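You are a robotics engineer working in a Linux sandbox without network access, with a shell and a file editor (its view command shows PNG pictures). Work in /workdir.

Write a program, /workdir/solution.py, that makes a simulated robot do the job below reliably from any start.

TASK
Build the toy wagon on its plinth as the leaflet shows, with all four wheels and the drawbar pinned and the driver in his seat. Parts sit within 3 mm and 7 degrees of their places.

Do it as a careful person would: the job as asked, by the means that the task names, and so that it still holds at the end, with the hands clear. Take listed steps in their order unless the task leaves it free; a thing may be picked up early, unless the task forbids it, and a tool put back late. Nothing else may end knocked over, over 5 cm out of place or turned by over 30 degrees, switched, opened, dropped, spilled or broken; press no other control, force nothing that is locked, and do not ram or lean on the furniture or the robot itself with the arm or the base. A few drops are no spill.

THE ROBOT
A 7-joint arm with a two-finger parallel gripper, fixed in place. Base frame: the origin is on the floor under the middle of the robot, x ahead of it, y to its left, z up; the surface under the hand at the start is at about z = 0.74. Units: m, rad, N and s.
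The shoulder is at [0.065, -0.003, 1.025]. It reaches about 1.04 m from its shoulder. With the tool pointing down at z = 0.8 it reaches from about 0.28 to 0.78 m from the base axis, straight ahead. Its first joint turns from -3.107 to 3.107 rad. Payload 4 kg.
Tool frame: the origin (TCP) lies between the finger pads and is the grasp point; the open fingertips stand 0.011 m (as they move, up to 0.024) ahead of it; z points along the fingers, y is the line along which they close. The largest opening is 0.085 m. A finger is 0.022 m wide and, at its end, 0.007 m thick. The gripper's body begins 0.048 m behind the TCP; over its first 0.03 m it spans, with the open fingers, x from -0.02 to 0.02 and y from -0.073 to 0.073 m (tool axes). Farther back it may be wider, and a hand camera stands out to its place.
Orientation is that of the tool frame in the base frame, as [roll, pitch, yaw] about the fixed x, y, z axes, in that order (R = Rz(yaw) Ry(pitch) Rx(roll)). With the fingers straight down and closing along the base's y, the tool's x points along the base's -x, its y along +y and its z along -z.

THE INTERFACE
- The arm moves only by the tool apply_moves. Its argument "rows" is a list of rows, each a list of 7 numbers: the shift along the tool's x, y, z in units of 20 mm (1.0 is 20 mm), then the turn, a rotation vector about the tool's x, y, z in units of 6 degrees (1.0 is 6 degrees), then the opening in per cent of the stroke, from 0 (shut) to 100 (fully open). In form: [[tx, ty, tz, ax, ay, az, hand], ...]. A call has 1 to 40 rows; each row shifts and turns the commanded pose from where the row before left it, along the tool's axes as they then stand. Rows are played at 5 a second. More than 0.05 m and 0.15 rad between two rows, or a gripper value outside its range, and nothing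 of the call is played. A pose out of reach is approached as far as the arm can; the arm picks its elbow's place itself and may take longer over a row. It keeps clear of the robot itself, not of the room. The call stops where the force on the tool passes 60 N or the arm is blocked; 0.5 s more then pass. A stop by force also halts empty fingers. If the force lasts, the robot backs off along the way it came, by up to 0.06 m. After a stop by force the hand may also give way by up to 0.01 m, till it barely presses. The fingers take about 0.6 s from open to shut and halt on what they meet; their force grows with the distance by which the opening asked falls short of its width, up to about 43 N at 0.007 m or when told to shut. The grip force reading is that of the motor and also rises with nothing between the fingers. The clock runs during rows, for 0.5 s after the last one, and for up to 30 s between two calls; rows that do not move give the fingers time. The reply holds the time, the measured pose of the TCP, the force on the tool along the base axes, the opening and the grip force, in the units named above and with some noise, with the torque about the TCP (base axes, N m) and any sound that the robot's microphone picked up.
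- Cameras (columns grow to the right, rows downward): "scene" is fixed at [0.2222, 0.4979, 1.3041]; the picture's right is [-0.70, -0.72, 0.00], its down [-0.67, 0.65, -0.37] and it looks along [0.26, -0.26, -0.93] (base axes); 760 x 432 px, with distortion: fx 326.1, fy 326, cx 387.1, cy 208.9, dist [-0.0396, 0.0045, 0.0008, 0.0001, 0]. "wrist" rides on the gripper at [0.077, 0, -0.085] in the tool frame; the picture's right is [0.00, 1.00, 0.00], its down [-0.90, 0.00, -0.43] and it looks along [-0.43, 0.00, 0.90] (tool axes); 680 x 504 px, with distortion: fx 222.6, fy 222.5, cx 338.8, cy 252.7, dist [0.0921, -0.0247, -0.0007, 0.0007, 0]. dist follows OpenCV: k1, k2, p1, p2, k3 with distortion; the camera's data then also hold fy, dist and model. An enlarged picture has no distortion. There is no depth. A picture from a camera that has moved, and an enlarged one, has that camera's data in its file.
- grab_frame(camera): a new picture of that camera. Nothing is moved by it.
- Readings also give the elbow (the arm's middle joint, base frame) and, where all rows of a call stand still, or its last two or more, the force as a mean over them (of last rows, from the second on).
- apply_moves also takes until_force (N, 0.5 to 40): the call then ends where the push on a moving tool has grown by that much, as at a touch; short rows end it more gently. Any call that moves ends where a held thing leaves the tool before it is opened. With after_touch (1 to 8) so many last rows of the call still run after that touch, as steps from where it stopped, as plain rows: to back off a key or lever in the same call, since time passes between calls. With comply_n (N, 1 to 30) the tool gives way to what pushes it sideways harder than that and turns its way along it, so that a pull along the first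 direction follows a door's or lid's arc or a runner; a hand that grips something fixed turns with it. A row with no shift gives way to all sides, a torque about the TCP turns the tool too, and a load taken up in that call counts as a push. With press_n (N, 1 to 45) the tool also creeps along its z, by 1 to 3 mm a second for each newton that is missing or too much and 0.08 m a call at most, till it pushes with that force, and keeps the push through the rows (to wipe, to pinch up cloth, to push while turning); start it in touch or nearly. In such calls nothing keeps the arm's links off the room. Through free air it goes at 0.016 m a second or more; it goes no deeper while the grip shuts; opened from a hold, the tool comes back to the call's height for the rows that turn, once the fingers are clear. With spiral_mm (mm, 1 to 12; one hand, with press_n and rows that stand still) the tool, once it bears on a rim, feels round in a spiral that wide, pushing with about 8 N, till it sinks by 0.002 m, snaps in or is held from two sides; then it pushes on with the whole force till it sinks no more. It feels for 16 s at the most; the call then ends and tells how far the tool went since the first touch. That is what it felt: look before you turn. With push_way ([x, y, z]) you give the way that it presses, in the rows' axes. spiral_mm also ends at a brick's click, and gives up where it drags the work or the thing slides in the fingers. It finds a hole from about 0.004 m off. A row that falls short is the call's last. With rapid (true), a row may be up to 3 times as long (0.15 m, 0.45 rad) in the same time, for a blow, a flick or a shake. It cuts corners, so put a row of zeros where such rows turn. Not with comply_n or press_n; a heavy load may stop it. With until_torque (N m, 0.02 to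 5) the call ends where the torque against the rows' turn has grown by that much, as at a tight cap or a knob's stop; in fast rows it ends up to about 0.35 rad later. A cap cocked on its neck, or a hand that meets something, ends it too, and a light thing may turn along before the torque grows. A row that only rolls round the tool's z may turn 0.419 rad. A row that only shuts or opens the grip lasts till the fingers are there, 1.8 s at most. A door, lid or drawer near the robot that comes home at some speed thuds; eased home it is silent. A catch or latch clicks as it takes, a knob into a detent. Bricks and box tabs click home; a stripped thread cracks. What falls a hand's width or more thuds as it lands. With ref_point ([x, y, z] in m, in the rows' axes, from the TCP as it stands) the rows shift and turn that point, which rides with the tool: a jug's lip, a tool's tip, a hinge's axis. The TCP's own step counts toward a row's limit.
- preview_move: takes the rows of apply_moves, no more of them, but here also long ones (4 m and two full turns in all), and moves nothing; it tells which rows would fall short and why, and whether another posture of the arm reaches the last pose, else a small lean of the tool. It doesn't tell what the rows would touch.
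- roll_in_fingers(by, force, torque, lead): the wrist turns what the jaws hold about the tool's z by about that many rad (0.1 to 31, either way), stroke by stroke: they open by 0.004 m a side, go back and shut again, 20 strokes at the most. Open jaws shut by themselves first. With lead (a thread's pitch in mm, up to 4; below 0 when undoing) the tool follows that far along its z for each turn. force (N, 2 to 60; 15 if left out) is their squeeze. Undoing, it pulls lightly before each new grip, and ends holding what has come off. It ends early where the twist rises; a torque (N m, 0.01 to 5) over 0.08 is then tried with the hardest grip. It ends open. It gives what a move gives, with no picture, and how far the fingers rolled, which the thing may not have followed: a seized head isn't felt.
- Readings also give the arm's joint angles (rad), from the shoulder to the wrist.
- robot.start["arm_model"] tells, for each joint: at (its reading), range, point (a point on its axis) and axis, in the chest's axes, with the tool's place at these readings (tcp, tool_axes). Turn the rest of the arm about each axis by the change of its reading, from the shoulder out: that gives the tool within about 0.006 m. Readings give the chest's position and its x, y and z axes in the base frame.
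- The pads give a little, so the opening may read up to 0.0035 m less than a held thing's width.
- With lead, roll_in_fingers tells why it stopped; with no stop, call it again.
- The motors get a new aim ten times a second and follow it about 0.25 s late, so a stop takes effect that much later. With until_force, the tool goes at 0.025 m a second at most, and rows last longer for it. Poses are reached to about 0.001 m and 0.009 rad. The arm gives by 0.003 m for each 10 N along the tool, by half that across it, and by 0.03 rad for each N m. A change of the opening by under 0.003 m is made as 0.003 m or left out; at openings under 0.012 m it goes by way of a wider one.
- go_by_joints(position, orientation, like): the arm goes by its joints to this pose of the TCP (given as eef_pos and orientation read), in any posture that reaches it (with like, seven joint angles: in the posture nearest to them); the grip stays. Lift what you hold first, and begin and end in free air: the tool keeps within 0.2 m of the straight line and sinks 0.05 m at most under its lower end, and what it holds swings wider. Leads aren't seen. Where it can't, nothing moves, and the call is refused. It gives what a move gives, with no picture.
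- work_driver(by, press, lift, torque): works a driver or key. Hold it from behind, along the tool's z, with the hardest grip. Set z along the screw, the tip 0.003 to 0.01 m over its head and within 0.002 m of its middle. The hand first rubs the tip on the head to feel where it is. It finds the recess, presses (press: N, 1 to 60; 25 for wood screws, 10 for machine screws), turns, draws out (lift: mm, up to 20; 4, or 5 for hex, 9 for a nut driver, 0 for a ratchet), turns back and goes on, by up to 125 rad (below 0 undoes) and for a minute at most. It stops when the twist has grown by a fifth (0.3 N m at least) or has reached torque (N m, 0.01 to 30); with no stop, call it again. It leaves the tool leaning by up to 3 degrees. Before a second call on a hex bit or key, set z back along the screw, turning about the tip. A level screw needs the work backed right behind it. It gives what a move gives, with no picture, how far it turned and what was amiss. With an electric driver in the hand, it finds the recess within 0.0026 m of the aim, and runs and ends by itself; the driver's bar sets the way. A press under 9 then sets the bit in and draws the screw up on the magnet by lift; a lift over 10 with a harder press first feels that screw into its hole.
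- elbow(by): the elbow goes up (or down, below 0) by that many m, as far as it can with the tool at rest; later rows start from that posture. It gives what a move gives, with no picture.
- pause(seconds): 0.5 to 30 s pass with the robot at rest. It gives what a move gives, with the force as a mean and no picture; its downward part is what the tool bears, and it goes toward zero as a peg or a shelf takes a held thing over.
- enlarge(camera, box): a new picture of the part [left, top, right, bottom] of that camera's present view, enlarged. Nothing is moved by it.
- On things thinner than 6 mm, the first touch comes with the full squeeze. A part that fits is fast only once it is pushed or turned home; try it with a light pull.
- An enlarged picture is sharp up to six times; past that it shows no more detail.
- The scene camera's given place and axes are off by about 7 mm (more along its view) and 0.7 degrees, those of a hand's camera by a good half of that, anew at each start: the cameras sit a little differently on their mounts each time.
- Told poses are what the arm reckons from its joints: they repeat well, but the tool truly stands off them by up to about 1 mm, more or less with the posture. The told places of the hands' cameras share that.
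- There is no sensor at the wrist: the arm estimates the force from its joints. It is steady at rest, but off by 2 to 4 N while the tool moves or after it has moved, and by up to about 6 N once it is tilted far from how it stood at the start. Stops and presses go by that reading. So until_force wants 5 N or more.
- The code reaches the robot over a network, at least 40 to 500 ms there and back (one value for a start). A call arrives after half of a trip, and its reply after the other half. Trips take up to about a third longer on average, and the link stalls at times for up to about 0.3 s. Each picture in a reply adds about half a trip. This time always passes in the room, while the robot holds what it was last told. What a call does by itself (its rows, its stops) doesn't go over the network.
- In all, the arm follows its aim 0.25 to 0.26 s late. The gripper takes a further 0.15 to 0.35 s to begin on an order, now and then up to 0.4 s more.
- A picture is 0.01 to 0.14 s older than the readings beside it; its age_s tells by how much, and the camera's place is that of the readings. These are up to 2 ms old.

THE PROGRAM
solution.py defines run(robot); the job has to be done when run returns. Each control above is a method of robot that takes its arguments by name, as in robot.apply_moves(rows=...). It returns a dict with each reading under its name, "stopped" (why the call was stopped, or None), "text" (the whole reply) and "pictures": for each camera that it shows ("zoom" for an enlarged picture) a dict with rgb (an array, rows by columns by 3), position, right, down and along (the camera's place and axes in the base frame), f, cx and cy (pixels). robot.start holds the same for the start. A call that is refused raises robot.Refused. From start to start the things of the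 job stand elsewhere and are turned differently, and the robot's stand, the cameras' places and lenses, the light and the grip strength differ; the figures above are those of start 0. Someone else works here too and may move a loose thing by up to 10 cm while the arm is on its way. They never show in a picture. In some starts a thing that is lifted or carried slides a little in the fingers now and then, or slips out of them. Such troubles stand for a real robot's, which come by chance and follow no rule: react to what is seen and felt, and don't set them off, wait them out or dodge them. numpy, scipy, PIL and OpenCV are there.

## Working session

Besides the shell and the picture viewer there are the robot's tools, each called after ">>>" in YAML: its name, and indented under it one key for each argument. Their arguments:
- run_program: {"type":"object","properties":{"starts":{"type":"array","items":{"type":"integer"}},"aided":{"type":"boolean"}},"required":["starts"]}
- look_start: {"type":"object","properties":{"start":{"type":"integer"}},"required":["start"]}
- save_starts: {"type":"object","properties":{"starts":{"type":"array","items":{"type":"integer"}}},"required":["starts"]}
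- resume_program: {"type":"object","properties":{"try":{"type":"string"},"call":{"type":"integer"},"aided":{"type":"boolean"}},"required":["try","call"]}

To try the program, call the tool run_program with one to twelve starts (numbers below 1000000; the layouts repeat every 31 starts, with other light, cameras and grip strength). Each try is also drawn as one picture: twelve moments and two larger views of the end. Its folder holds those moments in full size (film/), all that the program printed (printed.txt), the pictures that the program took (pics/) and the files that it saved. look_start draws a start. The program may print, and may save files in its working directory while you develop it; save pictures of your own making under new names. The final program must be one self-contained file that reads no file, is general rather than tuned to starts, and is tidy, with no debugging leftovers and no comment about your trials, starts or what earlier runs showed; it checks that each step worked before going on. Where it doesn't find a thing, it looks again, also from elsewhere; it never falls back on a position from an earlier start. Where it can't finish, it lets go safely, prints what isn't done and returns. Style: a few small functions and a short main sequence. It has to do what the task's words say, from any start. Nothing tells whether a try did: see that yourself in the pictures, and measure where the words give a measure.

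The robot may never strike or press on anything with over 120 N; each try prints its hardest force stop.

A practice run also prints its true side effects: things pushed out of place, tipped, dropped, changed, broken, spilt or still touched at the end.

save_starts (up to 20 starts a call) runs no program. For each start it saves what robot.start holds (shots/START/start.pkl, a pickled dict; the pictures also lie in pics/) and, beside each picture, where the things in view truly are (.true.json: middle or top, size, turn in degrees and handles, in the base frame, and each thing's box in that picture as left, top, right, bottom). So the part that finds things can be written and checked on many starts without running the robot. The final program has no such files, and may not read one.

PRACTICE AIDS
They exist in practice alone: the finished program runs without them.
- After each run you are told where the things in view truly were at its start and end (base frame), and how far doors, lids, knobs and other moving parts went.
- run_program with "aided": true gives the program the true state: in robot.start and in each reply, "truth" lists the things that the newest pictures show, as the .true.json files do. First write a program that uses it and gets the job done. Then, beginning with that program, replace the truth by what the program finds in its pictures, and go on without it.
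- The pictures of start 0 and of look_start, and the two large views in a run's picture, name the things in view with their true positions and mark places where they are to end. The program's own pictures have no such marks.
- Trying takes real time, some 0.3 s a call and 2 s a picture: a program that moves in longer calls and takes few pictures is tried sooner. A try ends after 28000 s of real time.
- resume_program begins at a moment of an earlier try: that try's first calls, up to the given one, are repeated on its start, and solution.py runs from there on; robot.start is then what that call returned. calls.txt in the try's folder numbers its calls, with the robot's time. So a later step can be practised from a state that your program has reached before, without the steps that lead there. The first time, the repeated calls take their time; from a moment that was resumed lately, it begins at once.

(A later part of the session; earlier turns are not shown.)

View /workdir/tmp/a.png

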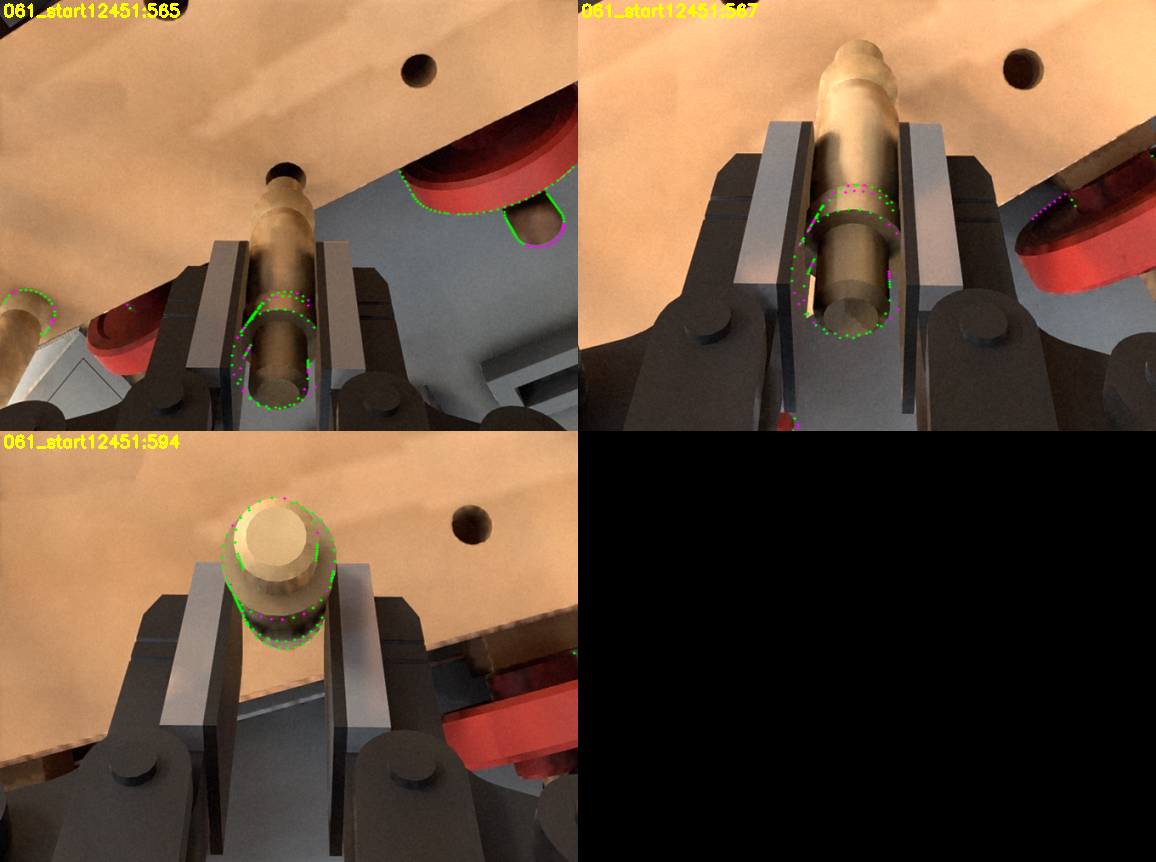

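```bash
cd /workdir && cat src/30_vision.py && cat tmp/dbg.py
```

```text
# ---------------------------------------------------------------- seeing

# For each colour, the ranges of its warmth, log(r / b), and its redness, log(r b / g g), once the jig is made neutral.
HUES = np.array([(-0.2, 0.2, -0.2, 0.2), (0.22, 0.95, -0.35, 0.15), (0.24, 1.0, -0.03, 0.27), (0.5, 9, 0.4, 9),
                 (-9, -0.36, -0.5, 0.5), (0.8, 9, -9, -0.4)])
TOE = 20.0  # a colour cast scales the pixel values as if black lay this far below 0


def neutral(rgb, white):
    return np.float32(np.maximum((rgb + TOE) / white - TOE, 0))


def likeness(rgb, colour, leeway=0.0):
    """From 0 to 1, how much the pixels look like the colour, with its ranges widened by the leeway."""
    logs, hues = np.log(rgb + 5), HUES[colour]
    warmth, redness = logs @ np.float32([1, 0, -1]), logs @ np.float32([1, -2, 1])
    inside = np.minimum(np.minimum(warmth - hues[..., 0], hues[..., 1] - warmth),
                        np.minimum(redness - hues[..., 2], hues[..., 3] - redness))
    return np.clip(0.5 + (inside + leeway) / 0.14, 0, 1)


class View:
    """A picture without distortion, with the poses of the camera and the fingers as it was taken."""

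    def __init__(self, picture, camera, fingers, white):
        self.rgb = neutral(picture["rgb"], white)
        self.f, self.centre = picture["f"], np.array([picture["cx"], picture["cy"]])
        self.size = np.array(self.rgb.shape[1::-1])
        self.camera, self.fingers = camera, fingers
        self.blurs = {}

    @property
    def eye(self):
        return self.camera[:3, 3]

    def pixels(self, points):
        local = moved(inv(self.camera), points)
        return self.centre + self.f * local[..., :2] / np.maximum(local[..., 2:], 1)

    def ray(self, pixel):
        return unit(self.camera[:3, :3] @ np.r_[(pixel - self.centre) / self.f, 1])

    def at_height(self, pixel, height):
        ray = self.ray(pixel)
        return self.eye + ray * (height - self.eye[2]) / min(ray[2], -0.01)

    def grain(self, point):
        """How long a pixel is at the point."""
        return max((point - self.eye) @ self.camera[:3, 2], 1) / self.f

    def blurred(self, blur):
        if blur not in self.blurs:
            self.blurs[blur] = cv2.GaussianBlur(self.rgb, (0, 0), blur)
        return self.blurs[blur]

    def colours(self, pixels, blur=0.7):
        return cv2.remap(self.blurred(blur), pixels.astype(np.float32), None, cv2.INTER_LINEAR,
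                         borderMode=cv2.BORDER_REPLICATE)

    def shows(self, points, things=()):
        """Which of the points are in the picture, with neither the fingers nor the things before them."""
        pixels = self.pixels(points)
        seen = np.all((pixels > 3) & (pixels < self.size - 4), axis=1)
        for thing in (self.fingers, *things):
            outline = self.pixels(thing.corners)
            near = seen & np.all((pixels > outline.min(axis=0) - 15) & (pixels < outline.max(axis=0) + 15), axis=1)
            if near.any():
                ahead = points[near] + 2.5 * unit(self.eye - points[near])
                seen[near] = ~thing.hides(ahead, self.eye, 0.6)
        return seen

    def draw(self, mask, thing, colours=None, origin=0, scale=1.0):
        """Paints a thing into a mask: 1 where it shows one of the colours (any, if none is given), else 0."""
        pieces = [(moved(inv(self.camera) @ thing.pose, corners), own) for corners, own in thing.shape.hulls]
        for local, own in sorted(pieces, key=lambda piece: -norm(piece[0].mean(axis=0))):
            ahead, behind = local[local[:, 2] > 5][:, None], local[local[:, 2] <= 5]
            cuts = ahead + (behind - ahead) * (ahead[..., 2:] - 5) / (ahead[..., 2:] - behind[:, 2:])
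            local = np.hstack([ahead, cuts]).reshape(-1, 3)
            if len(local):
                pixels = (self.centre + self.f * local[:, :2] / local[:, 2:] - origin) * scale
                outline = cv2.convexHull(np.round(pixels * 8).astype(np.int32))
                cv2.fillConvexPoly(mask, outline, int(colours is None or own in colours), shift=3)
        return mask


def visible_edges(thing, view, others):
    """The edge samples that the view should show: points, outward normals across the line of sight, colours, sorts."""
    edges = thing.shape.edges
    sight = unit(moved(inv(thing.pose), view.eye) - edges[:, :3])
    one, other = dot(sight, edges[:, 6:9]), dot(sight, edges[:, 9:12])
    sorts = np.where((one * other < 0) & (edges[:, 13] != RIM), OUTLINE, edges[:, 13])
    keep = np.choose(sorts.astype(int), [one * other < 0, np.minimum(one, other) > 0.15, one > 0.2])
    away = np.where(((one > other) | (sorts == RIM))[:, None], edges[:, 9:12], edges[:, 6:9])[keep]
    edges, sorts, out = edges[keep], sorts[keep], unit(np.cross(edges[keep, 3:6], sight[keep]))
    out = (out * np.sign(dot(out, away))[:, None]) @ thing.pose[:3, :3].T
    points = moved(thing.pose, edges[:, :3])
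    off = moved(thing.pose, edges[:, :3] + 0.3 * unit(edges[:, 6:9] + edges[:, 9:12]))
    keep = view.shows(points, others) & ~thing.hides(off + 0.2 * out * (sorts == OUTLINE)[:, None], view.eye, 0)
    return points[keep], out[keep], edges[keep, 12].astype(int), sorts[keep]


def match_edges(thing, view, others, reach):
    """Looks for each visible edge sample within reach. Gives points, normals, how far along its normal each edge
    was found, whether it was found, and how long a pixel is there."""
    points, out, colours, sorts = visible_edges(thing, view, others)
    if not len(points):
        return points, out, np.zeros(0), np.zeros(0, bool), np.ones(0)
    pixels = view.pixels(points)
    across = unit((out @ view.camera[:3, :3])[:, :2])
    grain = 0.1 / dot(view.pixels(points + 0.1 * out) - pixels, across)
    stride = max(1, int(round(reach / np.median(grain) / 12)))
    span = int(np.clip(reach / np.median(grain) / stride, 3, 18))
    steps = np.arange(-span - 3, span + 4) * stride
    track = pixels[:, None] + steps[:, None] * across[:, None]
    beside = (across @ [[0, 1], [-1, 0]])[:, None] * 1.5
    rgb = sum(view.colours(track + k * beside, 0.7 * min(stride, 3)) for k in (-1, 0, 1)) / 3
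    shade = (colours == BROWN)[:, None] * 150 / (rgb.max(axis=-1) + 5) ** 2  # a dark pin hardly shows its hue
    like = likeness(rgb, colours[:, None], shade)
    slope = norm(rgb[:, 2:] - rgb[:, :-2])
    strength = slope / (norm(rgb[:, 1:-1]) + 40)
    before, here, after = slope[:, 1:-3], slope[:, 2:-2], slope[:, 3:-1]
    merit = np.sqrt(strength[:, 2:-2]) * ((here >= before) & (here > after) & (strength[:, 2:-2] > 0.025))
    merit *= norm(rgb[:, 6:] - rgb[:, :-6]) > 0.05 * (norm(rgb[:, 3:-3]) + 40)
    merit *= like[:, :-6] * (1 - 0.6 * like[:, 6:] * (sorts == OUTLINE)[:, None])
    merit *= (sorts != RIM)[:, None] | (norm(rgb[:, 5:-1]) < norm(rgb[:, 1:-5]))
    merit *= np.exp(-0.7 * np.linspace(-1, 1, 2 * span + 1) ** 2)
    best = np.arange(len(points)), merit.argmax(axis=1)
    fine = (after[best] - before[best]) / np.maximum(4 * here[best] - 2 * before[best] - 2 * after[best], 1e-6)
    return points, out, (steps[3:-3][best[1]] + stride * np.clip(fine, -1, 1)) * grain, merit[best] > 0.03, grain


def levers(pivot, points, normals):
    """How far the points go along their normals for a shift and turn of the pivot's frame."""
    normals = normals @ pivot[:3, :3]
    return np.hstack([normals, np.cross(moved(inv(pivot), points), normals)])


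def robust_step(rows, gaps, noise, state, spread, reach):
    """The change of state that closes most of the gaps, where the state is expected within spread of 0."""
    step, share = np.zeros(len(state)), min(1.0, 60 / max(len(gaps), 1))
    for scale in (reach, reach / 2, reach / 4, reach / 6):
        scale = np.maximum(scale, 1.5 * noise)
        weights = share / np.maximum(noise, scale / 3) ** 2 / (1 + ((gaps - rows @ step) / scale) ** 2) ** 2
        step = np.linalg.solve(rows.T * weights @ rows + np.diag(spread ** -2.0),
                               rows.T @ (weights * gaps) - state / spread ** 2)
    return step


def reaches(first):
    return [first] + [first * 0.6 ** k for k in range(12) if first * 0.6 ** k > 0.6] + [0.6, 0.5]


def edge_count(thing, views, others):
    return sum(len(visible_edges(thing, view, others)[0]) for view in views)


def fit(thing, views, spread, others=(), reach=4.0, pivot=None, least=0):
    """Fits a thing's edges to the views, which may disagree a little. spread tells by how much the thing may be off,
    in mm and degrees along the pivot's axes. Gives the pose and the share of the edge samples, counted as so many
    at least, that lie where they should."""
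    pivot = frame(thing.middle) if pivot is None else pivot
    spread = np.r_[spread[:3], np.radians(spread[3:]), [0.6 if len(views) > 1 else 0.001] * 3 * len(views)]
    state, pose = 0 * spread, thing.pose
    if not views:
        return pose, 0.0
    for reach in reaches(reach):
        matches = [match_edges(Thing(thing.shape, shifted(pose, slack)), view, others, reach)
                   for view, slack in zip(views, state[6:].reshape(-1, 3))]
        points, out, gaps, found, grain = (np.concatenate(column) for column in zip(*matches))
        if found.sum() < 12:
            return thing.pose, 0.0
        rows = np.hstack([levers(pivot @ frame(state[:3]), points, out), block_diag(*(match[1] for match in matches))])
        step = robust_step(rows[found], gaps[found], 0.06 + 0.4 * grain[found], state, spread, reach)
        state += step
        pose = pivot @ frame(state[:3], state[3:6]) @ inv(pivot) @ thing.pose
    return pose, np.sum(found & (np.abs(gaps - rows @ step) < 0.3 + 0.8 * grain)) / max(len(found), least)


def plan_view(view, picture, pose, size):
    """A view's picture laid out on the xy plane of a pose, from its origin on, at one pixel a millimetre."""
    y, x = np.indices((size, size))
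    pixels = view.pixels(moved(pose, np.dstack([x, y, 0 * x])))
    return cv2.remap(picture, pixels.astype(np.float32), None, cv2.INTER_LINEAR)


def spot_deck(view, height):
    """The pose of the deck from the pattern of its holes, or None; height is about where its top is."""
    corner = np.round(view.eye[:2]) - 700
    plan = plan_view(view, view.blurred(0.7), frame((*corner, height)), 1400)
    filled = cv2.morphologyEx(plan, cv2.MORPH_CLOSE, np.ones((17, 17), np.uint8))
    dark = (plan[..., 0] < 0.68 * filled[..., 0]) & (filled[..., 0] > 1.25 * filled[..., 2])
    _, _, stats, centres = cv2.connectedComponentsWithStats(dark.astype(np.uint8))
    centres = centres[(stats[:, 4] > 8) & (stats[:, 2:4].max(axis=1) < 20)] + corner
    if len(centres) < 6:
        return None
    spots, holes, tree = centres @ (1, 1j), DECK_HOLES @ (1, 1j), cKDTree(centres)
    best, pose = 0, None
    for a, b in ((1, 4), (2, 3), (3, 6)):
        turns = (spots[None] - spots[:, None]) / (holes[b] - holes[a])
        for i, j in np.argwhere(np.abs(np.abs(turns) - 1) < 0.15):
            expected = spots[i] + turns[i, j] * (holes - holes[a])
            misses, nearest = tree.query(np.column_stack([expected.real, expected.imag]))
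            merit = np.sum(np.maximum(3 - misses, 0))
            if np.sum(misses < 2.5) >= 6 and merit > best:
                turn, at = np.polyfit(holes[misses < 2.5], spots[nearest[misses < 2.5]], 1)
                middle = view.eye + ((at.real, at.imag, height) - view.eye) / abs(turn)
                best, pose = merit, frame(middle, Z * np.angle(turn))
    return pose


def rough_mount(chassis, views):
    """The shifts of the chassis, and of the camera on its mount, that bring the deck's holes into line in all views."""
    rows, gaps = [np.diag([0.01, 0.01, 100, 0.05, 0.05, 0.05])], [np.zeros(6)]
    for view in views:
        deck = spot_deck(view, chassis.pose[2, 3])
        if deck is not None:
            rows.append(np.hstack([chassis.pose[:3, :3], -view.camera[:3, :3]]))
            gaps.append((deck - chassis.pose)[:3, 3])
    return np.linalg.lstsq(np.vstack(rows), np.concatenate(gaps), rcond=None)[0].reshape(2, 3)


def fit_mount(chassis, views):
    """Fits the chassis and the error of the camera's mounting together, to views with the hand turned differently."""
    spread = np.array([20, 20, 0.1, 0.004, 0.004, 0.2, 6, 6, 6, 0.015, 0.015, 0.015])
    state, start, cameras = np.zeros(12), chassis.pose, [view.camera for view in views]
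    state[:3], state[6:9] = rough_mount(chassis, views)
    for reach in [6.0, *reaches(6.0), 0.5]:
        chassis.pose, error, columns = start @ frame(state[:3], state[3:6]), frame(state[6:9], state[9:]), []
        for view, camera in zip(views, cameras):
            view.camera = camera @ error
            points, out, gaps, found, grain = match_edges(chassis, view, (), reach)
            rows = np.hstack([levers(chassis.pose, points, out), -levers(view.camera, points, out)])
            columns.append((rows, gaps, found, grain))
        rows, gaps, found, grain = (np.concatenate(column) for column in zip(*columns))
        state += robust_step(rows[found], gaps[found], 0.4 * grain[found], state, spread, reach)
    return error, np.mean(found & (np.abs(gaps) < 0.3 + 0.8 * grain))
import sys,json,glob,time,pickle; sys.path.insert(0,'/workdir'); sys.path.insert(0,'/workdir/tmp')
from lib import *
import lib
from mont import mont
np.set_printoptions(precision=2,suppress=True,linewidth=170)
def loadpic(f):
    c=json.load(open(f.replace('.png','.json'))); c['rgb']=cv2.imread(f)[...,::-1].copy()
    for k in('position','right','down','along'): c[k]=np.array(c[k])
    return c
def overlay(view,things,others=(),gain=1.3,sc=1,im=None):
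    if im is None: im=cv2.resize(np.clip(view.rgb[...,::-1]*gain,0,255).astype(np.uint8),None,fx=sc,fy=sc,interpolation=cv2.INTER_CUBIC)
    for t in things:
        p,o,g,f,gr=match_edges(t,view,[x for x in others if x is not t],0.6)
        for q,gg,ff,r in zip(view.pixels(p),g,f,gr):
            cv2.circle(im,tuple(np.round(((q+0.5)*sc-0.5)*8).astype(int)),8,(0,255,0) if ff and abs(gg)<0.3+0.8*r else (255,0,255),-1,cv2.LINE_AA,3)
    return im
def survey(s):
    d=pickle.load(open(f'/workdir/data/survey/{s}.pkl','rb'))
    V=[View(dict(rgb=v['rgb'],f=v['f'],cx=v['centre'][0],cy=v['centre'][1]),v['camera'],Thing(finger_shape(85),v['tool']),d['white']) for v in d['views']]
    T=[]
    for v in d['views']:
        tr=v['truth']; tr=tr['things'] if isinstance(tr,dict) else tr
        for t in tr:
            c=moved(inv(d['W']),1000*np.array(t['centre']))
            if not any(n==t['name'] and norm(c-q)<9 for n,q,_ in T): T.append((t['name'],c,t))
    return d,V,T
class Rec:
    def __init__(s,run):
        s.dir='/workdir/runs/'+run; d=pickle.load(open(s.dir+'/states.pkl','rb')); s.start=d['start']; d['states']=[x for x in d['states'] if x['pos'] is not None]; s.S={x['n']:x for x in d['states']}
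        F=sorted(glob.glob(s.dir+'/pics/*_zoom.png'),key=lambda f:int(f.split('/')[-1].split('_')[0]))
        k=next(i for i,f in enumerate(F) if np.allclose(json.load(open(f[:-3]+'json'))['position'],d['states'][0]['pos'],atol=1e-6))
        s.F=dict(zip(s.S,F[k:]))
    def get(s,n):
        st=s.S[n]; arm=Arm(s); arm.rebase(st['origin']); arm.mount_error=st['err']; arm.white=st['white']; arm.opening=st['opening']; arm.joints=st['joints']
        v=arm.view_of(loadpic(s.F[n])); B=Builder(arm); b=B.bench
        b.parts=[Part(KINDS[k],p) for k,p in st['parts']]
        for f,p in zip(b.fixtures,st['fix']): f.pose=p
        if st['held']:
            k,B.grasp,B.width=st['held']; B.held=Part(KINDS[k],arm.tool@B.grasp)
        return v,B
    def raw(s,n): return cv2.imread(s.F[n])
    def truth(s,n):
        st=s.S[n]; return [(t['name'],moved(inv(st['origin']),1000*np.array(t['centre'])).round(1),t['tilt'],round(t['yaw']-heading(st['origin'][:3,0])/DEG)) for t in st['truth'] or []]
def after(run,n):
    R=Rec(run); v,B=R.get(n); st=[s for s in pickle.load(open(R.dir+'/states.pkl','rb'))['states'] if s['n']==n+1][0]
    B.bench.parts=[Part(KINDS[k],p) for k,p in st['parts']]
    for f,p in zip(B.bench.fixtures,st['fix']): f.pose=p
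    return B
```

```bash
cd /workdir && grep -n -i "stake" src/25_kit.py src/20_shapes.py src/50_bench.py src/60_plan.py | head -30; python3 tmp/q5.py 061_start12451 560 605 "" 2>&1 | cut -c1-170 | head -70; cat tmp/t8.py | head -40
```

```text
src/25_kit.py:10:STAKE_HOLES = list(product((82, -8), (28, -28)))
src/25_kit.py:11:DECK_HOLES = np.array([HITCH_HOLE, *SEAT_HOLES, *STAKE_HOLES], float)
src/25_kit.py:105:def stake_kind():
src/25_kit.py:108:    kind = Kind("stake", 4, WOOD, shape, [X], [Z], [X], is_round=True)
src/25_kit.py:173:PIN, WHEEL, STAKE, DRIVER = pin_kind(), wheel_kind(), stake_kind(), driver_kind()
src/25_kit.py:175:KINDS = (WHEEL, STAKE, RAIL, DRAWBAR, SEAT, DRIVER, PIN)
src/25_kit.py:219:        return -5 < out < self.depth and aside < 4 and turn < (28 if kind is STAKE else 15) * DEG
src/50_bench.py:7:STAKE_ENDS = copy(STAKE.shape)  # its long sides alone may be any straight edge
src/50_bench.py:8:STAKE_ENDS.edges = STAKE.shape.edges[np.abs(STAKE.shape.edges[:, 2] - 34) > 21.5]
src/50_bench.py:9:COCKED = ((7, 11), (9, 21))  # how far out of its hole a stake may stick, and its lean there in degrees
src/50_bench.py:74:    """The lying stakes whose outlines have most edges under them, where the view shows bare wood at that level."""
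src/50_bench.py:87:        trials.append((merit, STAKE.lying(X, yaw, moved(plane, (*spot, -7.5)))))
src/50_bench.py:92:    """The stakes standing on the deck whose outlines have most edges under them that none of the things explains."""
src/50_bench.py:131:                (STAKE, (-17.5, 322.5, -48), (39, 39), list(product((-22.5, 22.5), repeat=2)), 5.6, 12, 3),
src/50_bench.py:145:            *(Slot(STAKE, chassis, frame((*hole, -12)), Z * 12) for hole in STAKE_HOLES),
src/50_bench.py:236:    def stakes_on_wood(self, views):
src/50_bench.py:237:        """The likeliest stake on the deck and that on the bench, where they do not stand out in colour."""
src/50_bench.py:243:                parts = [Part(STAKE, pose) for pose in poses]
src/50_bench.py:246:                    _, ends = fit(Thing(STAKE_ENDS, part.pose), views, [0.1] * 6, self.others(), reach=1)
src/50_bench.py:298:        if slot.kind is STAKE and slot in self.places:
src/50_bench.py:324:        for colour in (RED, BLUE, YELLOW, BROWN) + (WOOD,) * (STAKE in self.missing()):
src/50_bench.py:337:        for part in self.stakes_on_wood(views) if STAKE in self.missing() else ():
src/50_bench.py:338:            (self.parts if part.score > 0.6 and STAKE in self.missing() else doubts).append(part)
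061_start12451 565:[7,55] [([-8.0, 28.0, 39.0], 1, -119), ([2.0, -412.0, -58.0], 0, -124), ([-181.0, -86.0, -58.0], 0, -79)] 567:[-5,31] [([-14.0, 16.0, 35.0], 34, -120),
import sys,os; sys.path.insert(0,'/workdir/tmp')
from lay import *
def world(s):
    arm,T,_=layout(s); B=Builder(arm); b=B.bench
    b.parts=[Part(h.kind,h.pose) for h in b.holders if h.kind in (WHEEL,STAKE)]
    for n,c,tilt,yaw in T:
        k=next((k for k in (PIN,RAIL,DRAWBAR,SEAT,DRIVER) if k.name in n),None)
        if not k: continue
        p=frame(turn=Z*yaw*DEG)@frame(turn=X*tilt*DEG) if k in(PIN,DRIVER) else frame(turn=Z*(yaw+90)*DEG)
        part=Part(k,shifted(p,c-moved(p,k.shape.middle))); r=b.rested(part)
        if r is not None: part.pose=r
        b.parts.append(part)
    return B
def dry(B,verbose=False):
    b=B.bench; n=0; notes=[]
    for slot in b.places:
      for k in range(8):
        if b.is_filled(slot): break
        parts,tr=B.choose(slot)
        if not parts: notes.append('(missing %s)'%slot.kind.name); b.parts.append(Part(slot.kind,slot.pose)); break
        if tr is None:
            t=time.time(); sh=next(((p,x) for p in parts if b.is_loose(p) and (x:=next(shoves(B.arm,b,p),None))),None)
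            if sh:
                p,(st,sf,pr)=sh; sf=sf/2 if pr.any() else sf-5*unit(sf); notes.append('SHOVE %s %s by %s z %s %.0fs'%(p.kind.name,p.middle[:2].round(),sf[:2].round(),st[:3,2].round(1),time.time()-t)); p.pose=shifted(p.pose,sf); continue
            notes.append('NO PLAN %s for %d %s'%(parts[0].kind.name,b.places.index(slot),[(p.middle.round().tolist(),p.pose[:3,2].round(1).tolist()) for p in parts])); b.parts.remove(parts[0]); continue
        a,g,e=tr; n+=1; c=a.costs[:,g].min(),e.costs[:,g].min()
        if verbose or max(c)>13: notes.append('%s%s g%d %s %.0f>%s %.0f'%('ASIDE ' if a.kind is not slot.kind else '',a.kind.name,g,a.part.middle[:2].round().astype(int),c[0],e.pose[:2,3].round().astype(int),c[1]))
        a.part.pose=e.slot.pose if e.slot else e.pose
    return n,notes
if __name__=='__main__':
  lib.DEBUG=False
  for s in map(int,sys.argv[1:]):
    t=time.time(); n,notes=dry(world(s)); print(s,n,'%.0fs'%(time.time()-t),'; '.join(notes),flush=True)
```

```bash
cd /workdir && cat src/50_bench.py
```

```text
# ---------------------------------------------------------------- what is where

FREE, LEVEL = (6, 6, 6, 12, 12, 12), (5, 5, 0.2, 0.3, 0.3, 10)  # spreads of a part at any pose, and of one at rest
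SURE = 0.5  # the share of a part's edges that has to be seen
INNER_BOARD = Thing(Shape(100).box(*(np.array([BOARD_X, BOARD_Y]) + (5, -5)), (-1, 0)), frame(Z * BOARD))
WIDE_DECK = Thing(Shape(100).box((-125, 125), (-65, 65), (-1, 0)), frame())
STAKE_ENDS = copy(STAKE.shape)  # its long sides alone may be any straight edge
STAKE_ENDS.edges = STAKE.shape.edges[np.abs(STAKE.shape.edges[:, 2] - 34) > 21.5]
COCKED = ((7, 11), (9, 21))  # how far out of its hole a stake may stick, and its lean there in degrees


def square(size):
    return np.ones((int(size) | 1,) * 2, np.uint8)


def outline_guesses(kind, view, evidence, pixel, level):
    """For each way that the kind can lie, the poses whose outlines take in most evidence around the pixel."""
    middle = view.at_height(pixel, level + 6)
    scale = 56 * view.grain(middle) / norm(np.ptp(kind.shape.corners, axis=0))
    window = cv2.warpAffine(evidence, np.c_[np.eye(2) * scale, 64 - pixel * scale], (128, 128))
    for up in kind.ups:
        trials = []
        for yaw in range(0, 360, 360 if kind.is_round and up[0] == 0 else 8):
            thing = Thing(kind.shape, kind.lying(up, yaw * DEG, middle - 6 * Z))
            stamp = view.draw(np.zeros((88, 88), np.float32), thing, [kind.colour], pixel - 44 / scale, scale)
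            _, merit, _, spot = cv2.minMaxLoc(cv2.matchTemplate(window, stamp, cv2.TM_CCORR))
            shift = view.at_height(pixel + (np.array(spot) - 20) / scale, level + 6) - middle
            trials.append((merit / scale ** 2, Part(kind, shifted(thing.pose, shift))))
        merits = np.array([trial[0] for trial in trials])
        peaks = np.all([merits >= np.roll(merits, k) for k in range(-6, 7)], axis=0)
        yield from (trials[k] for k in np.flatnonzero(peaks))


def tumbled_guesses(kind, evidence, middle):
    """The poses of any sort about the middle whose outlines take in most evidence in all views."""
    size, chance, windows = norm(np.ptp(kind.shape.corners, axis=0)), np.random.default_rng(0), []
    for view in sorted(evidence, key=lambda view: norm(view.eye - middle))[:2]:
        scale = 56 * view.grain(middle) / size
        corner = view.pixels(middle) - 48 / scale
        window = cv2.warpAffine(evidence[view], np.c_[np.eye(2), -corner] * scale, (96, 96))
        windows.append((view, window, corner, scale))

    def merit(pose):
        thing = Thing(kind.shape, pose @ frame(-kind.shape.middle))
        return sum(np.sum(window * view.draw(0 * window, thing, [kind.colour], *crop))
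                   for view, window, *crop in windows)

    def improved(pose, spread):
        steps = chance.normal(size=(20, 2, 3)) * spread * chance.random((20, 2, 1))
        for shift, turn in steps:
            pose = max(pose, pose @ frame(shift * size / 3, turn), key=merit)
        return pose

    def best_of(poses):
        for count in (20, 14, 10, 8, 6, 4):
            poses = [improved(pose, count / 60) for pose in sorted(poses, key=merit)[-count:]]
        return poses

    rough = best_of([frame(middle, turn) for turn in Rotation.from_quat(chance.normal(size=(500, 4))).as_rotvec()])
    fine = best_of([rough[-1] @ frame(turn=turn) for turn in Rotation.create_group("O").as_rotvec()])
    return [Part(kind, pose @ frame(-kind.shape.middle)) for pose in rough + fine]


def crossing(evidence, view, pixel):
    """The point behind a pixel at which the other views show most evidence too, or None if there is none."""
    points, support = np.array([view.at_height(pixel, height) for height in np.arange(BENCH + 5, 60, 3)]), 0
    for other in (other for other in evidence if other is not view):
        marks = cv2.GaussianBlur(np.maximum(evidence[other], 0), (0, 0), min(5 / other.grain(points[0]), 25))
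        support += cv2.remap(marks, np.float32(other.pixels(points[None])), None, cv2.INTER_LINEAR)[0]
    return points[np.argmax(support)] if np.max(support) > 0.15 else None


def edge_guesses(view, is_bare, level):
    """The lying stakes whose outlines have most edges under them, where the view shows bare wood at that level."""
    logs, trials = np.where(is_bare[..., None], np.log(view.blurred(1.0) + 5), np.nan), []
    logs[[0, -1]] = logs[:, [0, -1]] = np.nan
    middle = view.at_height(view.size / 2, level + 7.5)
    half = int(np.clip(view.size[0] * view.grain(middle) / 2, 40, 280))
    for yaw in np.radians(range(0, 180, 6)):
        plane = frame(middle, Z * yaw) @ frame((-half, -half, 0))
        across, along = (np.minimum(np.nan_to_num(norm(slope)), 0.08)
                         for slope in np.gradient(plan_view(view, logs, plane, 2 * half), axis=(0, 1)))
        sides, steps = cv2.blur(across, (44, 3)), cv2.blur(along, (3, 10))
        merits = np.roll(sides, 8, axis=0) + np.roll(sides, -8, axis=0)
        merits *= np.median([np.roll(steps, at, axis=1) for at in (-34, -22, 22, 34)], axis=0)
        _, merit, _, spot = cv2.minMaxLoc(merits)
        trials.append((merit, STAKE.lying(X, yaw, moved(plane, (*spot, -7.5)))))
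    return [pose for merit, pose in sorted(trials, key=lambda trial: -trial[0])[:5] if merit > 0.001]


def upright_guesses(views, things):
    """The stakes standing on the deck whose outlines have most edges under them that none of the things explains."""
    spots, merits = np.array(list(product(range(-98, 99), range(-39, 40), [0]))), 0
    rims = np.vstack([ring(12) * radius + Z * height for height, radius in ((12, 7.5), (56, 7.5), (67, 4.5))])
    for view in views:
        slopes = np.minimum(np.hypot(*norm(np.array(np.gradient(np.log(view.blurred(1.0) + 5), axis=(0, 1))))), 0.04)
        known = np.zeros(slopes.shape, np.uint8)
        for thing in (view.fingers, *things):
            view.draw(known, thing)
        slopes[cv2.dilate(known, square(3 + view.f / 90)) > 0] = 0
        merits += cv2.remap(slopes, np.float32(view.pixels(spots[:, None] + rims)), None, cv2.INTER_LINEAR).sum(axis=1)
    for _ in range(4 * bool(views)):
        yield frame(spots[merits.argmax()])
        merits[norm(spots - spots[merits.argmax()]) < 6] = 0


def coverage(part, evidence):
    """From 0 to 1, how well a part's outline and the evidence near it cover each other in the views."""
    agreed = disputed = 0
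    for view, marks in evidence.items():
        own = view.draw(np.zeros(marks.shape, np.uint8), part, [part.kind.colour])
        gap = cv2.distanceTransform(1 - own, cv2.DIST_L2, 3)
        agreed += np.sum(marks[gap == 0] > 0)
        disputed += np.sum(marks[gap == 0] < 0) + np.sum(marks[(gap > 1) & (gap < 6 / view.grain(part.middle))] > 0)
    return agreed / (agreed + disputed + 1)


class Bench:
    """The jig around the chassis, the parts that have been seen, and the places where they belong."""

    def __init__(self):
        self.chassis = chassis = Thing(CHASSIS, frame())
        self.leaflet = Thing(Shape(100).box((-3, 30), (62, 500), (0, 330)), frame((135, 0, BENCH), Y * 25 * DEG))
        self.floors = [Thing(Shape(100).box(xs, ys, (-thickness, 0)), frame(Z * top)) for xs, ys, top, thickness in (
            ((-96, 96), (-36, 36), 0, 1), (BOARD_X, BOARD_Y, BOARD, 60), ((-250, 400), (-585, 585), BENCH, 200))]
        self.fixtures = [chassis, self.leaflet, Thing(block_shape(73, 43, 23), frame(Z * -40))]
        self.parts, self.holders = [], []
        for x, y in product((-50, 40), (-195, 195)):
            self.holders += [Slot(WHEEL, self.add_block((x, y, -51), 31.8, 15.9), frame(Z * 19, X * np.pi / 2), Z * 11)]
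        for kind, top, half, holes, radius, depth, drop in (
                (STAKE, (-17.5, 322.5, -48), (39, 39), list(product((-22.5, 22.5), repeat=2)), 5.6, 12, 3),
                (PIN, (-130, 305, -34), (13.9, 55.9), [(0, -40), (0, 0), (0, 40)], 3, 26, 8),
                (PIN, (-130, -285, -34), (13.9, 35.9), [(0, -20), (0, 20)], 3, 26, 8)):
            block = self.add_block(top, *half, holes, radius)
            self.holders += [Slot(kind, block, frame((*hole, -depth)), Z * depth, drop) for hole in holes]
        block = self.add_block((-160, -150, -50), 11.9, 31.9, [(0, -18), (0, 18)], 4.5)
        self.holders += [Slot(SEAT, block, frame(), Z * 10, 3)]
        self.homes = {fixture: fixture.pose for fixture in self.fixtures}
        self.places = [
            *(Slot(WHEEL, chassis, frame((x, side * 60.5, AXLE), X * np.pi / 2), Y * side * 39.5)
              for x, side in AXLE_ENDS),
            *(Slot(PIN, chassis, frame((x, side * 77.5, AXLE - 20)), Z * 26, is_tight=True) for x, side in AXLE_ENDS),
            Slot(DRAWBAR, chassis, frame((*HITCH_HOLE, -21.6)), X * -26),
            Slot(PIN, chassis, frame((*HITCH_HOLE, -26)), Z * 26, is_tight=True),
            *(Slot(STAKE, chassis, frame((*hole, -12)), Z * 12) for hole in STAKE_HOLES),
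            *(Slot(RAIL, chassis, frame((37, y, 49.1)), Z * 12, 6) for y in (28, -28)),
            Slot(SEAT, chassis, frame((-52, 0, 0)), Z * 10),
            Slot(DRIVER, chassis, frame((-53, 0, 9)), Z * 9)]

    def add_block(self, top, half_x, half_y, holes=(), radius=0):
        self.fixtures.append(Thing(block_shape(half_x, half_y, top[2] - BOARD, holes, radius), frame(top)))
        return self.fixtures[-1]

    def others(self, *left_out):
        return [thing for thing in self.fixtures + self.parts if thing not in left_out]

    def slot_of(self, part):
        return next((slot for slot in self.places + self.holders if slot.holds(part)), None)

    def is_loose(self, thing):
        return thing in self.parts and not self.slot_of(thing)

    def part_in(self, slot):
        return next((part for part in self.parts if slot.holds(part)), None)

    def is_filled(self, slot):
        part = self.part_in(slot)
        return part is not None and np.all(np.array(slot.offset(part)) < (2.0, 2.2, 6 * DEG))

    def open_places(self):
        return [slot for slot in self.places if not self.is_filled(slot)]

    def missing(self):
        return [kind for kind in KINDS if sum(part.kind is kind for part in self.parts) < kind.count]

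    def evidence(self, view, colour):
        """1 where the view shows the colour and nothing known accounts for it, 0 where it can't tell, else -1."""
        rgb = view.blurred(1.0)
        like, (covered, owned) = likeness(rgb, colour), np.zeros((2, *rgb.shape[:2]), np.uint8)
        if colour == BROWN:
            around = cv2.morphologyEx(rgb[..., 1], cv2.MORPH_CLOSE, square(22 * view.f / (view.eye[2] - BOARD)))
            like = np.minimum(like, np.clip((1 - rgb[..., 1] / (around + 1)) / 0.22, 0, 1))
        if colour == WOOD:
            owned = view.draw(owned + 1, INNER_BOARD, ())
        alike = (WOOD, BROWN, RED, BLUE, YELLOW) if colour in (WOOD, BROWN) else (colour,)
        if WOOD in alike:
            view.draw(view.draw(owned, self.chassis), self.floors[0], None if colour == WOOD else ())
        for thing in (self.leaflet, view.fingers, *(part for part in self.parts if part.kind.colour in alike)):
            view.draw(owned, thing)
        for thing in self.others():
            view.draw(covered, thing)
        return np.float32(np.maximum(2 * like - 1, covered - 1.0) * (cv2.dilate(owned, square(3 + view.f / 90)) == 0))

    def next_patch(self, view, evidence, tried):
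        """The middle of the largest untried patch of evidence that may be a part, and the levels under it, or None."""
        _, _, stats, centres = cv2.connectedComponentsWithStats(
            cv2.morphologyEx(np.uint8(evidence > 0.2), cv2.MORPH_OPEN, square(2 + view.f / 300)))
        for area, pixel in sorted(zip(stats[1:, 4], centres[1:]), key=lambda patch: -patch[0])[:12]:
            points = np.array([view.at_height(pixel, floor.pose[2, 3] + 6) for floor in self.floors])
            levels = [floor.pose[2, 3] for floor, point in zip(self.floors, points) if floor.distance([point]) < 35]
            if self.floors[1].distance([points[1] - 36 * Z]) < -20:
                levels.remove(BENCH)
            if levels and 70 < area * view.grain(points[1]) ** 2 < 12000 and norm(pixel - tried).min() > 3:
                return pixel, levels
        return None

    def identify(self, colour, evidence, view, pixel, levels):
        """The part that explains a patch best in all views: one that rests on a floor, else one at any pose."""
        guesses = [guess for kind, level in product(KINDS, levels) if kind.colour == colour
                   for guess in outline_guesses(kind, view, evidence[view], pixel, level)]
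        guesses = sorted((guess for guess in guesses if self.misfit(guess[1]) < 9), key=lambda guess: -guess[0])
        parts = [self.rated(part, evidence) for merit, part in guesses[:10] if merit > 0.7 * guesses[0][0]]
        if all(part.score < 0.6 for part in parts) and (middle := crossing(evidence, view, pixel)) is not None:
            parts += [self.rated(part, evidence) for kind in self.missing() if kind.colour == colour
                      for part in tumbled_guesses(kind, evidence, middle)]
        return max(parts, key=lambda part: part.score, default=None)

    def rated(self, part, evidence):
        """The part, fitted and scored by its edges, its outline and how it rests on what is around it."""
        gloss = 0.3 * (part.kind is DRIVER)  # the share of a part that may mirror the jig
        part.score = self.measure(part, list(evidence)) * min(coverage(part, evidence) / (1 - gloss), 1)
        part.score /= 1 + (self.misfit(part) / 5) ** 4
        return part

    def bare(self, view, floor, cover):
        """Where the view shows a floor, with nothing known before it and no edge of the chassis."""
        bare = view.draw(np.zeros(view.rgb.shape[:2], np.uint8), floor)
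        for thing in (view.fingers, *cover, *self.others(self.chassis)):
            if thing.corners[:, 2].max() > floor.pose[2, 3] + 5:
                view.draw(bare, thing, ())
        points, _, _, sorts = visible_edges(self.chassis, view, ())
        for pixel in view.pixels(points[sorts != RIM]):
            cv2.circle(bare, np.int32(pixel + 0.5).tolist(), int(view.f / norm(view.eye)), 0, -1)
        return cv2.erode(bare, square(3 + view.f / 90)) > 0

    def stakes_on_wood(self, views):
        """The likeliest stake on the deck and that on the bench, where they do not stand out in colour."""
        for floor, cover in ((WIDE_DECK, []), (self.floors[2], [INNER_BOARD, self.chassis])):
            poses = [] if cover else list(upright_guesses(views, self.parts))
            for view in views:
                poses += edge_guesses(view, self.bare(view, floor, cover), floor.pose[2, 3])
            for _ in range(2):
                parts = [Part(STAKE, pose) for pose in poses]
                for part in parts:
                    whole = self.measure(part, views)
                    _, ends = fit(Thing(STAKE_ENDS, part.pose), views, [0.1] * 6, self.others(), reach=1)
                    part.score = min(whole, ends) / (1 + (self.misfit(part) / 3) ** 4)
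                parts.sort(key=lambda part: -part.score)
                poses = [part.pose @ frame(Z * along) for part in parts[:2] for along in range(-21, 22, 7)]
            if DEBUG and parts: print('   wood', parts[0].middle.round(1), parts[0].pose[:3, 2].round(2), round(parts[0].score, 2))
            yield from parts[:1]

    def misfit(self, part):
        """How far a part would float above, or sink into, what is around it."""
        return abs(clearance(part.shape.balls, part.pose, self.others(part) + self.floors)[0])

    def measure(self, part, views):
        """Fits a loose part to views from several places, level with what it lies on if that fits too."""
        others = self.others(part)
        part.pose, score = fit(part, views, FREE if len(views) > 1 else LEVEL, others, reach=5)
        rested = self.rested(part)
        if rested is not None:
            pose, level_score = fit(Thing(part.shape, rested), views, LEVEL, others, reach=2)
            if level_score > 0.85 * score:
                part.pose, score = pose, max(score, level_score)
        return score

    def rested(self, part):
        """The part's pose set right onto a floor, or None if it doesn't seem to rest on one."""
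        up, kind = part.pose[2, :3], part.kind
        turns = [frame(turn=Z * heading(up) * kind.is_round) @ flip for flip in kind.flips]
        nearest = max(np.vstack([kind.ups @ turn[:3, :3].T for turn in turns]), key=up.dot)
        pose = frame(part.middle, turn_between(part.pose[:3, :3] @ nearest, Z)) @ shifted(part.pose, -part.middle)
        foot = Thing(part.shape, pose).corners[:, 2].min()
        level = min((floor.pose[2, 3] for floor in self.floors), key=lambda top: abs(top - foot))
        return shifted(pose, Z * (level - foot)) if nearest @ up > np.cos(7 * DEG) and -5 < foot - level < 3 else None

    def refit(self, host, views, *held):
        """Fits the chassis or a holder as the views show it, and takes along what it holds."""
        home = self.homes[host]
        spread = (1.5, 1.5, 0.1 if host is self.chassis else 0.3, 0.05, 0.05, 0.4)
        pose, score = fit(Thing(host.shape, home), views, spread, [*self.others(host), *held], 3.5, home)
        if DEBUG: print('   host', (pose - self.homes[host])[:3, 3].round(1), round(turn_of(pose)[2] / DEG, 2), round(score, 2))
        if score > SURE:
            for part in [self.part_in(slot) for slot in self.places + self.holders if slot.host is host]:
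                if part is not None:
                    part.pose = pose @ inv(host.pose) @ part.pose
            host.pose = pose
        return score > SURE

    def examine(self, slot, views):
        """Notes whether the views show a part in the slot, and how deep it sits."""
        along, across = (3, 0.4) if self.refit(slot.host, views) and slot in self.places else (0.5, 1.5)
        self.parts = [part for part in self.parts if not slot.holds(part)]
        spread, fits = np.r_[np.where(slot.way, along, across), 2, 2, 2], []
        least = 0.85 * edge_count(Part(slot.kind, slot.pose), views, self.others())
        poses = [shifted(slot.pose, slot.way * out) for out in np.arange(0, slot.depth - 1, 5.5)]
        if slot.kind is STAKE and slot in self.places:
            poses += [slot.pose @ frame(Z * out, way * lean * DEG) for out, lean in COCKED for way in ring(10)]
        for pose in poses:
            part = Part(slot.kind, pose)
            part.pose, part.score = fit(part, views, spread, self.others(), reach=3, least=least)
            fits.append(part)
            if part.score > 0.8 or (len(fits) > 5 and fits[0].score > SURE):
                break
        part = max(fits, key=lambda part: part.score + 0.05 * (part is fits[0]))
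        if DEBUG: print('   examine', slot.kind.name, slot.pose[:3, 3].round(), np.round(np.array(slot.offset(part)) / (1, 1, DEG), 1), round(part.score, 2))
        if part.score > SURE and slot.holds(part):
            self.parts.append(part)

    def track(self, views):
        """Follows the loose parts that the views take in, and forgets those that are no longer where they were."""
        for part in list(filter(self.is_loose, self.parts)):
            others = self.others(part)
            if any(view.shows(part.corners, others).mean() > 0.6 for view in views):
                part.pose, score = fit(part, views, LEVEL, others)
                if DEBUG: print('   track', part.kind.name, part.middle.round(1), round(score, 2))
                if score < SURE:
                    self.parts.remove(part)

    def discover(self, views):
        """Adds the loose parts that the views show. Gives those that are in doubt, the likeliest first."""
        doubts = []
        for colour in (RED, BLUE, YELLOW, BROWN) + (WOOD,) * (STAKE in self.missing()):
            evidence = {view: self.evidence(view, colour) for view in views}
            for view in views:
                tried = [(-99, -99)]
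                while patch := self.next_patch(view, evidence[view], tried):
                    tried.append(patch[0])
                    part = self.identify(colour, evidence, view, *patch)
                    if DEBUG and part: print('   blob', part.kind.name, part.middle.round(1), part.pose[2, :3].round(2), round(part.score, 2))
                    if part is not None and part.score > (0.45 if part.kind in self.missing() else 0.6):
                        self.parts.append(part)
                        evidence = {each: self.evidence(each, colour) for each in views}
                    elif part is not None:
                        doubts.append(part)
        for part in self.stakes_on_wood(views) if STAKE in self.missing() else ():
            (self.parts if part.score > 0.6 and STAKE in self.missing() else doubts).append(part)
        return sorted((part for part in doubts if part.score > 0.05), key=lambda part: -part.score)
```

```bash
cd /workdir && sed -n 55,125p src/25_kit.py; cat tmp/q5.py; ls runs/061_start12451 | head; grep -n "" runs/061_start12451/log.txt | sed -n '/#565/,/#605/p' | cut -c1-150 | head -70
```

```text
            self.grips = np.append(self.grips, [tool], axis=0)
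            self.widths, self.costs = np.append(self.widths, width), np.append(self.costs, cost)
        return self

    def lying(self, up, yaw, at):
        """Its pose when it rests with that direction up and its middle over a point of a level surface."""
        pose = frame(turn=Z * yaw) @ frame(turn=turn_between(up, Z))
        middle = moved(pose, self.shape.middle)
        return shifted(pose, at - np.r_[middle[:2], moved(pose, self.shape.corners)[:, 2].min()])

    def aligned(self, target, pose):
        """Of the poses that are as good as the target, the one that is turned least from pose."""
        options = target @ self.flips
        if self.is_round:
            options = [frame(option[:3, 3], turn_between(pose[:3, 2], option[:3, 2])) @ shifted(pose, -pose[:3, 3])
                       for option in options]
        return min(options, key=lambda option: angle_between(option, pose))


def pin_kind():
    shape = Shape(1.0).turned([(0, 1.3), (3, 2.5), (26, 2.5), (26, 4), (33, 4), (33, 6.5), (34, 7), (43.5, 7),
                               (45, 6.2), (46, 4.2)], BROWN)
    kind = Kind("linchpin", 5, BROWN, shape, [X], [Z, -Z, (1, 0, 0.145), (1, 0, -0.4), (1, 0, -1)], is_round=True)
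    kind.grip([(-6.5, 0, 38.5)], 14, Y, -Z, 4.0, (0,), 0.5)
    kind.grip([(-7.3, 0, 39)], 14, Y, -Z, 5.0, (15,), 4)
    kind.grip([(0, 0, 38.5)], 14, Y, -X, 5.5, (0, 15, 30, 38, 45, 52, 60))
    kind.grip([(0, 0, 32), (0, 0, 45)], 14, Y, -X, 5.5, (0,), 1)
    kind.grip([(0, 0, 38.5)], 14, Y, -Z, 5.5, (0, 16, 24))
    kind.grip([(0, 0, 43)], 14, Y, -Z, 4.5, (16, 32, 50), 7)
    kind.grip([(0, 0, 38.5)], 14, Y, -X, 3.5, (0, 20, 32, 45), 6)
    kind.grip([(0, 0, 49)], 14, Y, -X, 3.5, (0,), 6)
    kind.grip([(0, 0, 19.5)], 8, Y, -X, 4.0, (0, 8), 4)
    kind.grip([(0, 0, 12.5)], 5, Y, -X, 4.5, (0, 8, 20, 45), 4)
    kind.grip([(0, 0, 2)], 5, Y, -X, 4.5, (0,), 7)
    kind.grip([(0, 0, 12.5), (0, 0, 4)], 5, Y, -X, 3.0, (0, 8, 20, 32), 11)
    kind.grip([(0, y, 23) for y in (-7, 0, 7)], 46, Z, -X, 3.5, (0,), 12)
    kind.grip([(0, 0, 6)], 5, Y, -X, 2.2, (20, 32, 45, 58), 15)
    return kind.grip([(0, 0, 12)], 5, Y, Z, 8.0, (0, 20), 4)


def wheel_kind():
    shape = Shape(2.0).turned([(-12, 10), (-11, 11), (-6, 11), (-6, 27.5), (-4.5, 29), (4.5, 29), (6, 27.5), (6, 11),
                               (11, 11), (12, 10)], RED)
    kind = Kind("wheel", 4, RED, shape, [Z], [X, (0.33, 0, 0.94)], [X], is_round=True)
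    kind.grip([(0, 0, 0)], 58, Y, -X, 12.0, (0, 8, 16))
    kind.grip([(0, 0, 0)], 58, Y, -Z, 9.0, (0, 20, 35, 45, 55), 1)
    kind.grip([(0, 0, 12)], 22, Y, -Z, 5.0, (0, 12), 16)
    return kind.grip([(29, 0, 0)], 12, Z, -X, 12.0, (0,), 20)


def stake_kind():
    shape = Shape().turned([(0, 3.5), (1.5, 5), (12, 5), (12, 7.5), (18, 7.5), (19.5, 6.3), (24, 7.5), (44, 7.5),
                            (48.5, 6.3), (50, 7.5), (56, 7.5), (56, 5), (66.5, 5), (68, 3.5)], WOOD)
    kind = Kind("stake", 4, WOOD, shape, [X], [Z], [X], is_round=True)
    kind.grip([(0, 0, 46)], 15, Y, -Z, 12.0, (0, 10, 20, 30))
    kind.grip([(0, 0, 36)], 15, Y, -X, 6.0, (0, 20, 35, 45, 55), 1)
    kind.grip([(0, 0, 50)], 15, Y, -X, 5.0, (0, 10, 20, 35, 45, 55), 3)
    kind.grip([(0, 0, z) for z in (34, 38, 43)], 15, Y, -X, 3.5, (0, 10, 20), 10)
    kind.grip([(0, 0, 59)], 15, Y, -X, 4.5, (0,), 4)
    kind.grip([(0, y, 34) for y in (-8, -5, 5, 8)], 68, Z, -X, 3.5, (0,), 5)
    kind.grip([(0, y, 34) for y in (-10, -7, 7, 10)], 68, Z, -X, 0.5, (0,), 12)
    kind.grip([(0, 0, 56)], 15, Y, -Z, 5.0, (0, 20, 40), 5)
    kind.grip([(0, 0, 70)], 10, Y, -X, 4.5, (0, 10), 6)
    kind.grip([(0, 0, 73)], 10, Y, -X, 3.0, (0, 10), 12)
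    kind.grip([(0, 0, 65)], 10, Y, -X, 4.0, (22, 35, 50), 9)
    return kind.grip([(0, 0, 66)], 10, Y, -Z, 5.0, (0, 20, 40), 9)


def driver_kind():
    shape = Shape().turned([(0, 8.5), (1.5, 10), (27, 10), (30, 8), (32, 5.5)], YELLOW)
    shape.turned([(32, 5.5), (33.5, 7.6), (36, 9), (40, 9), (44, 7.5)], WOOD)
from dbg import *
# q5.py run from to word : pictures and the true loose things
run,a,b,word=sys.argv[1:5]; R=Rec(run); out=[]; last=None
for n in R.S:
    if int(a)<=n<=int(b):
        v,B=R.get(n); out.append(f'{n}:{v.at_height(v.size/2,-30)[:2].round().astype(int).tolist()}'.replace(' ',''))
        T=[(t[1].round().tolist(),round(t[2]),t[3]) for t in R.truth(n) if word in t[0] and not any(norm(t[1]-Part(s.kind,s.pose).middle)<3 for s in B.bench.places+B.bench.holders)]
        if T and T!=last: out.append(str(T)); last=T
print(run,' '.join(out))
calls.txt
film
film.png
log.txt
pics
printed.txt
solution.py
states.pkl
```

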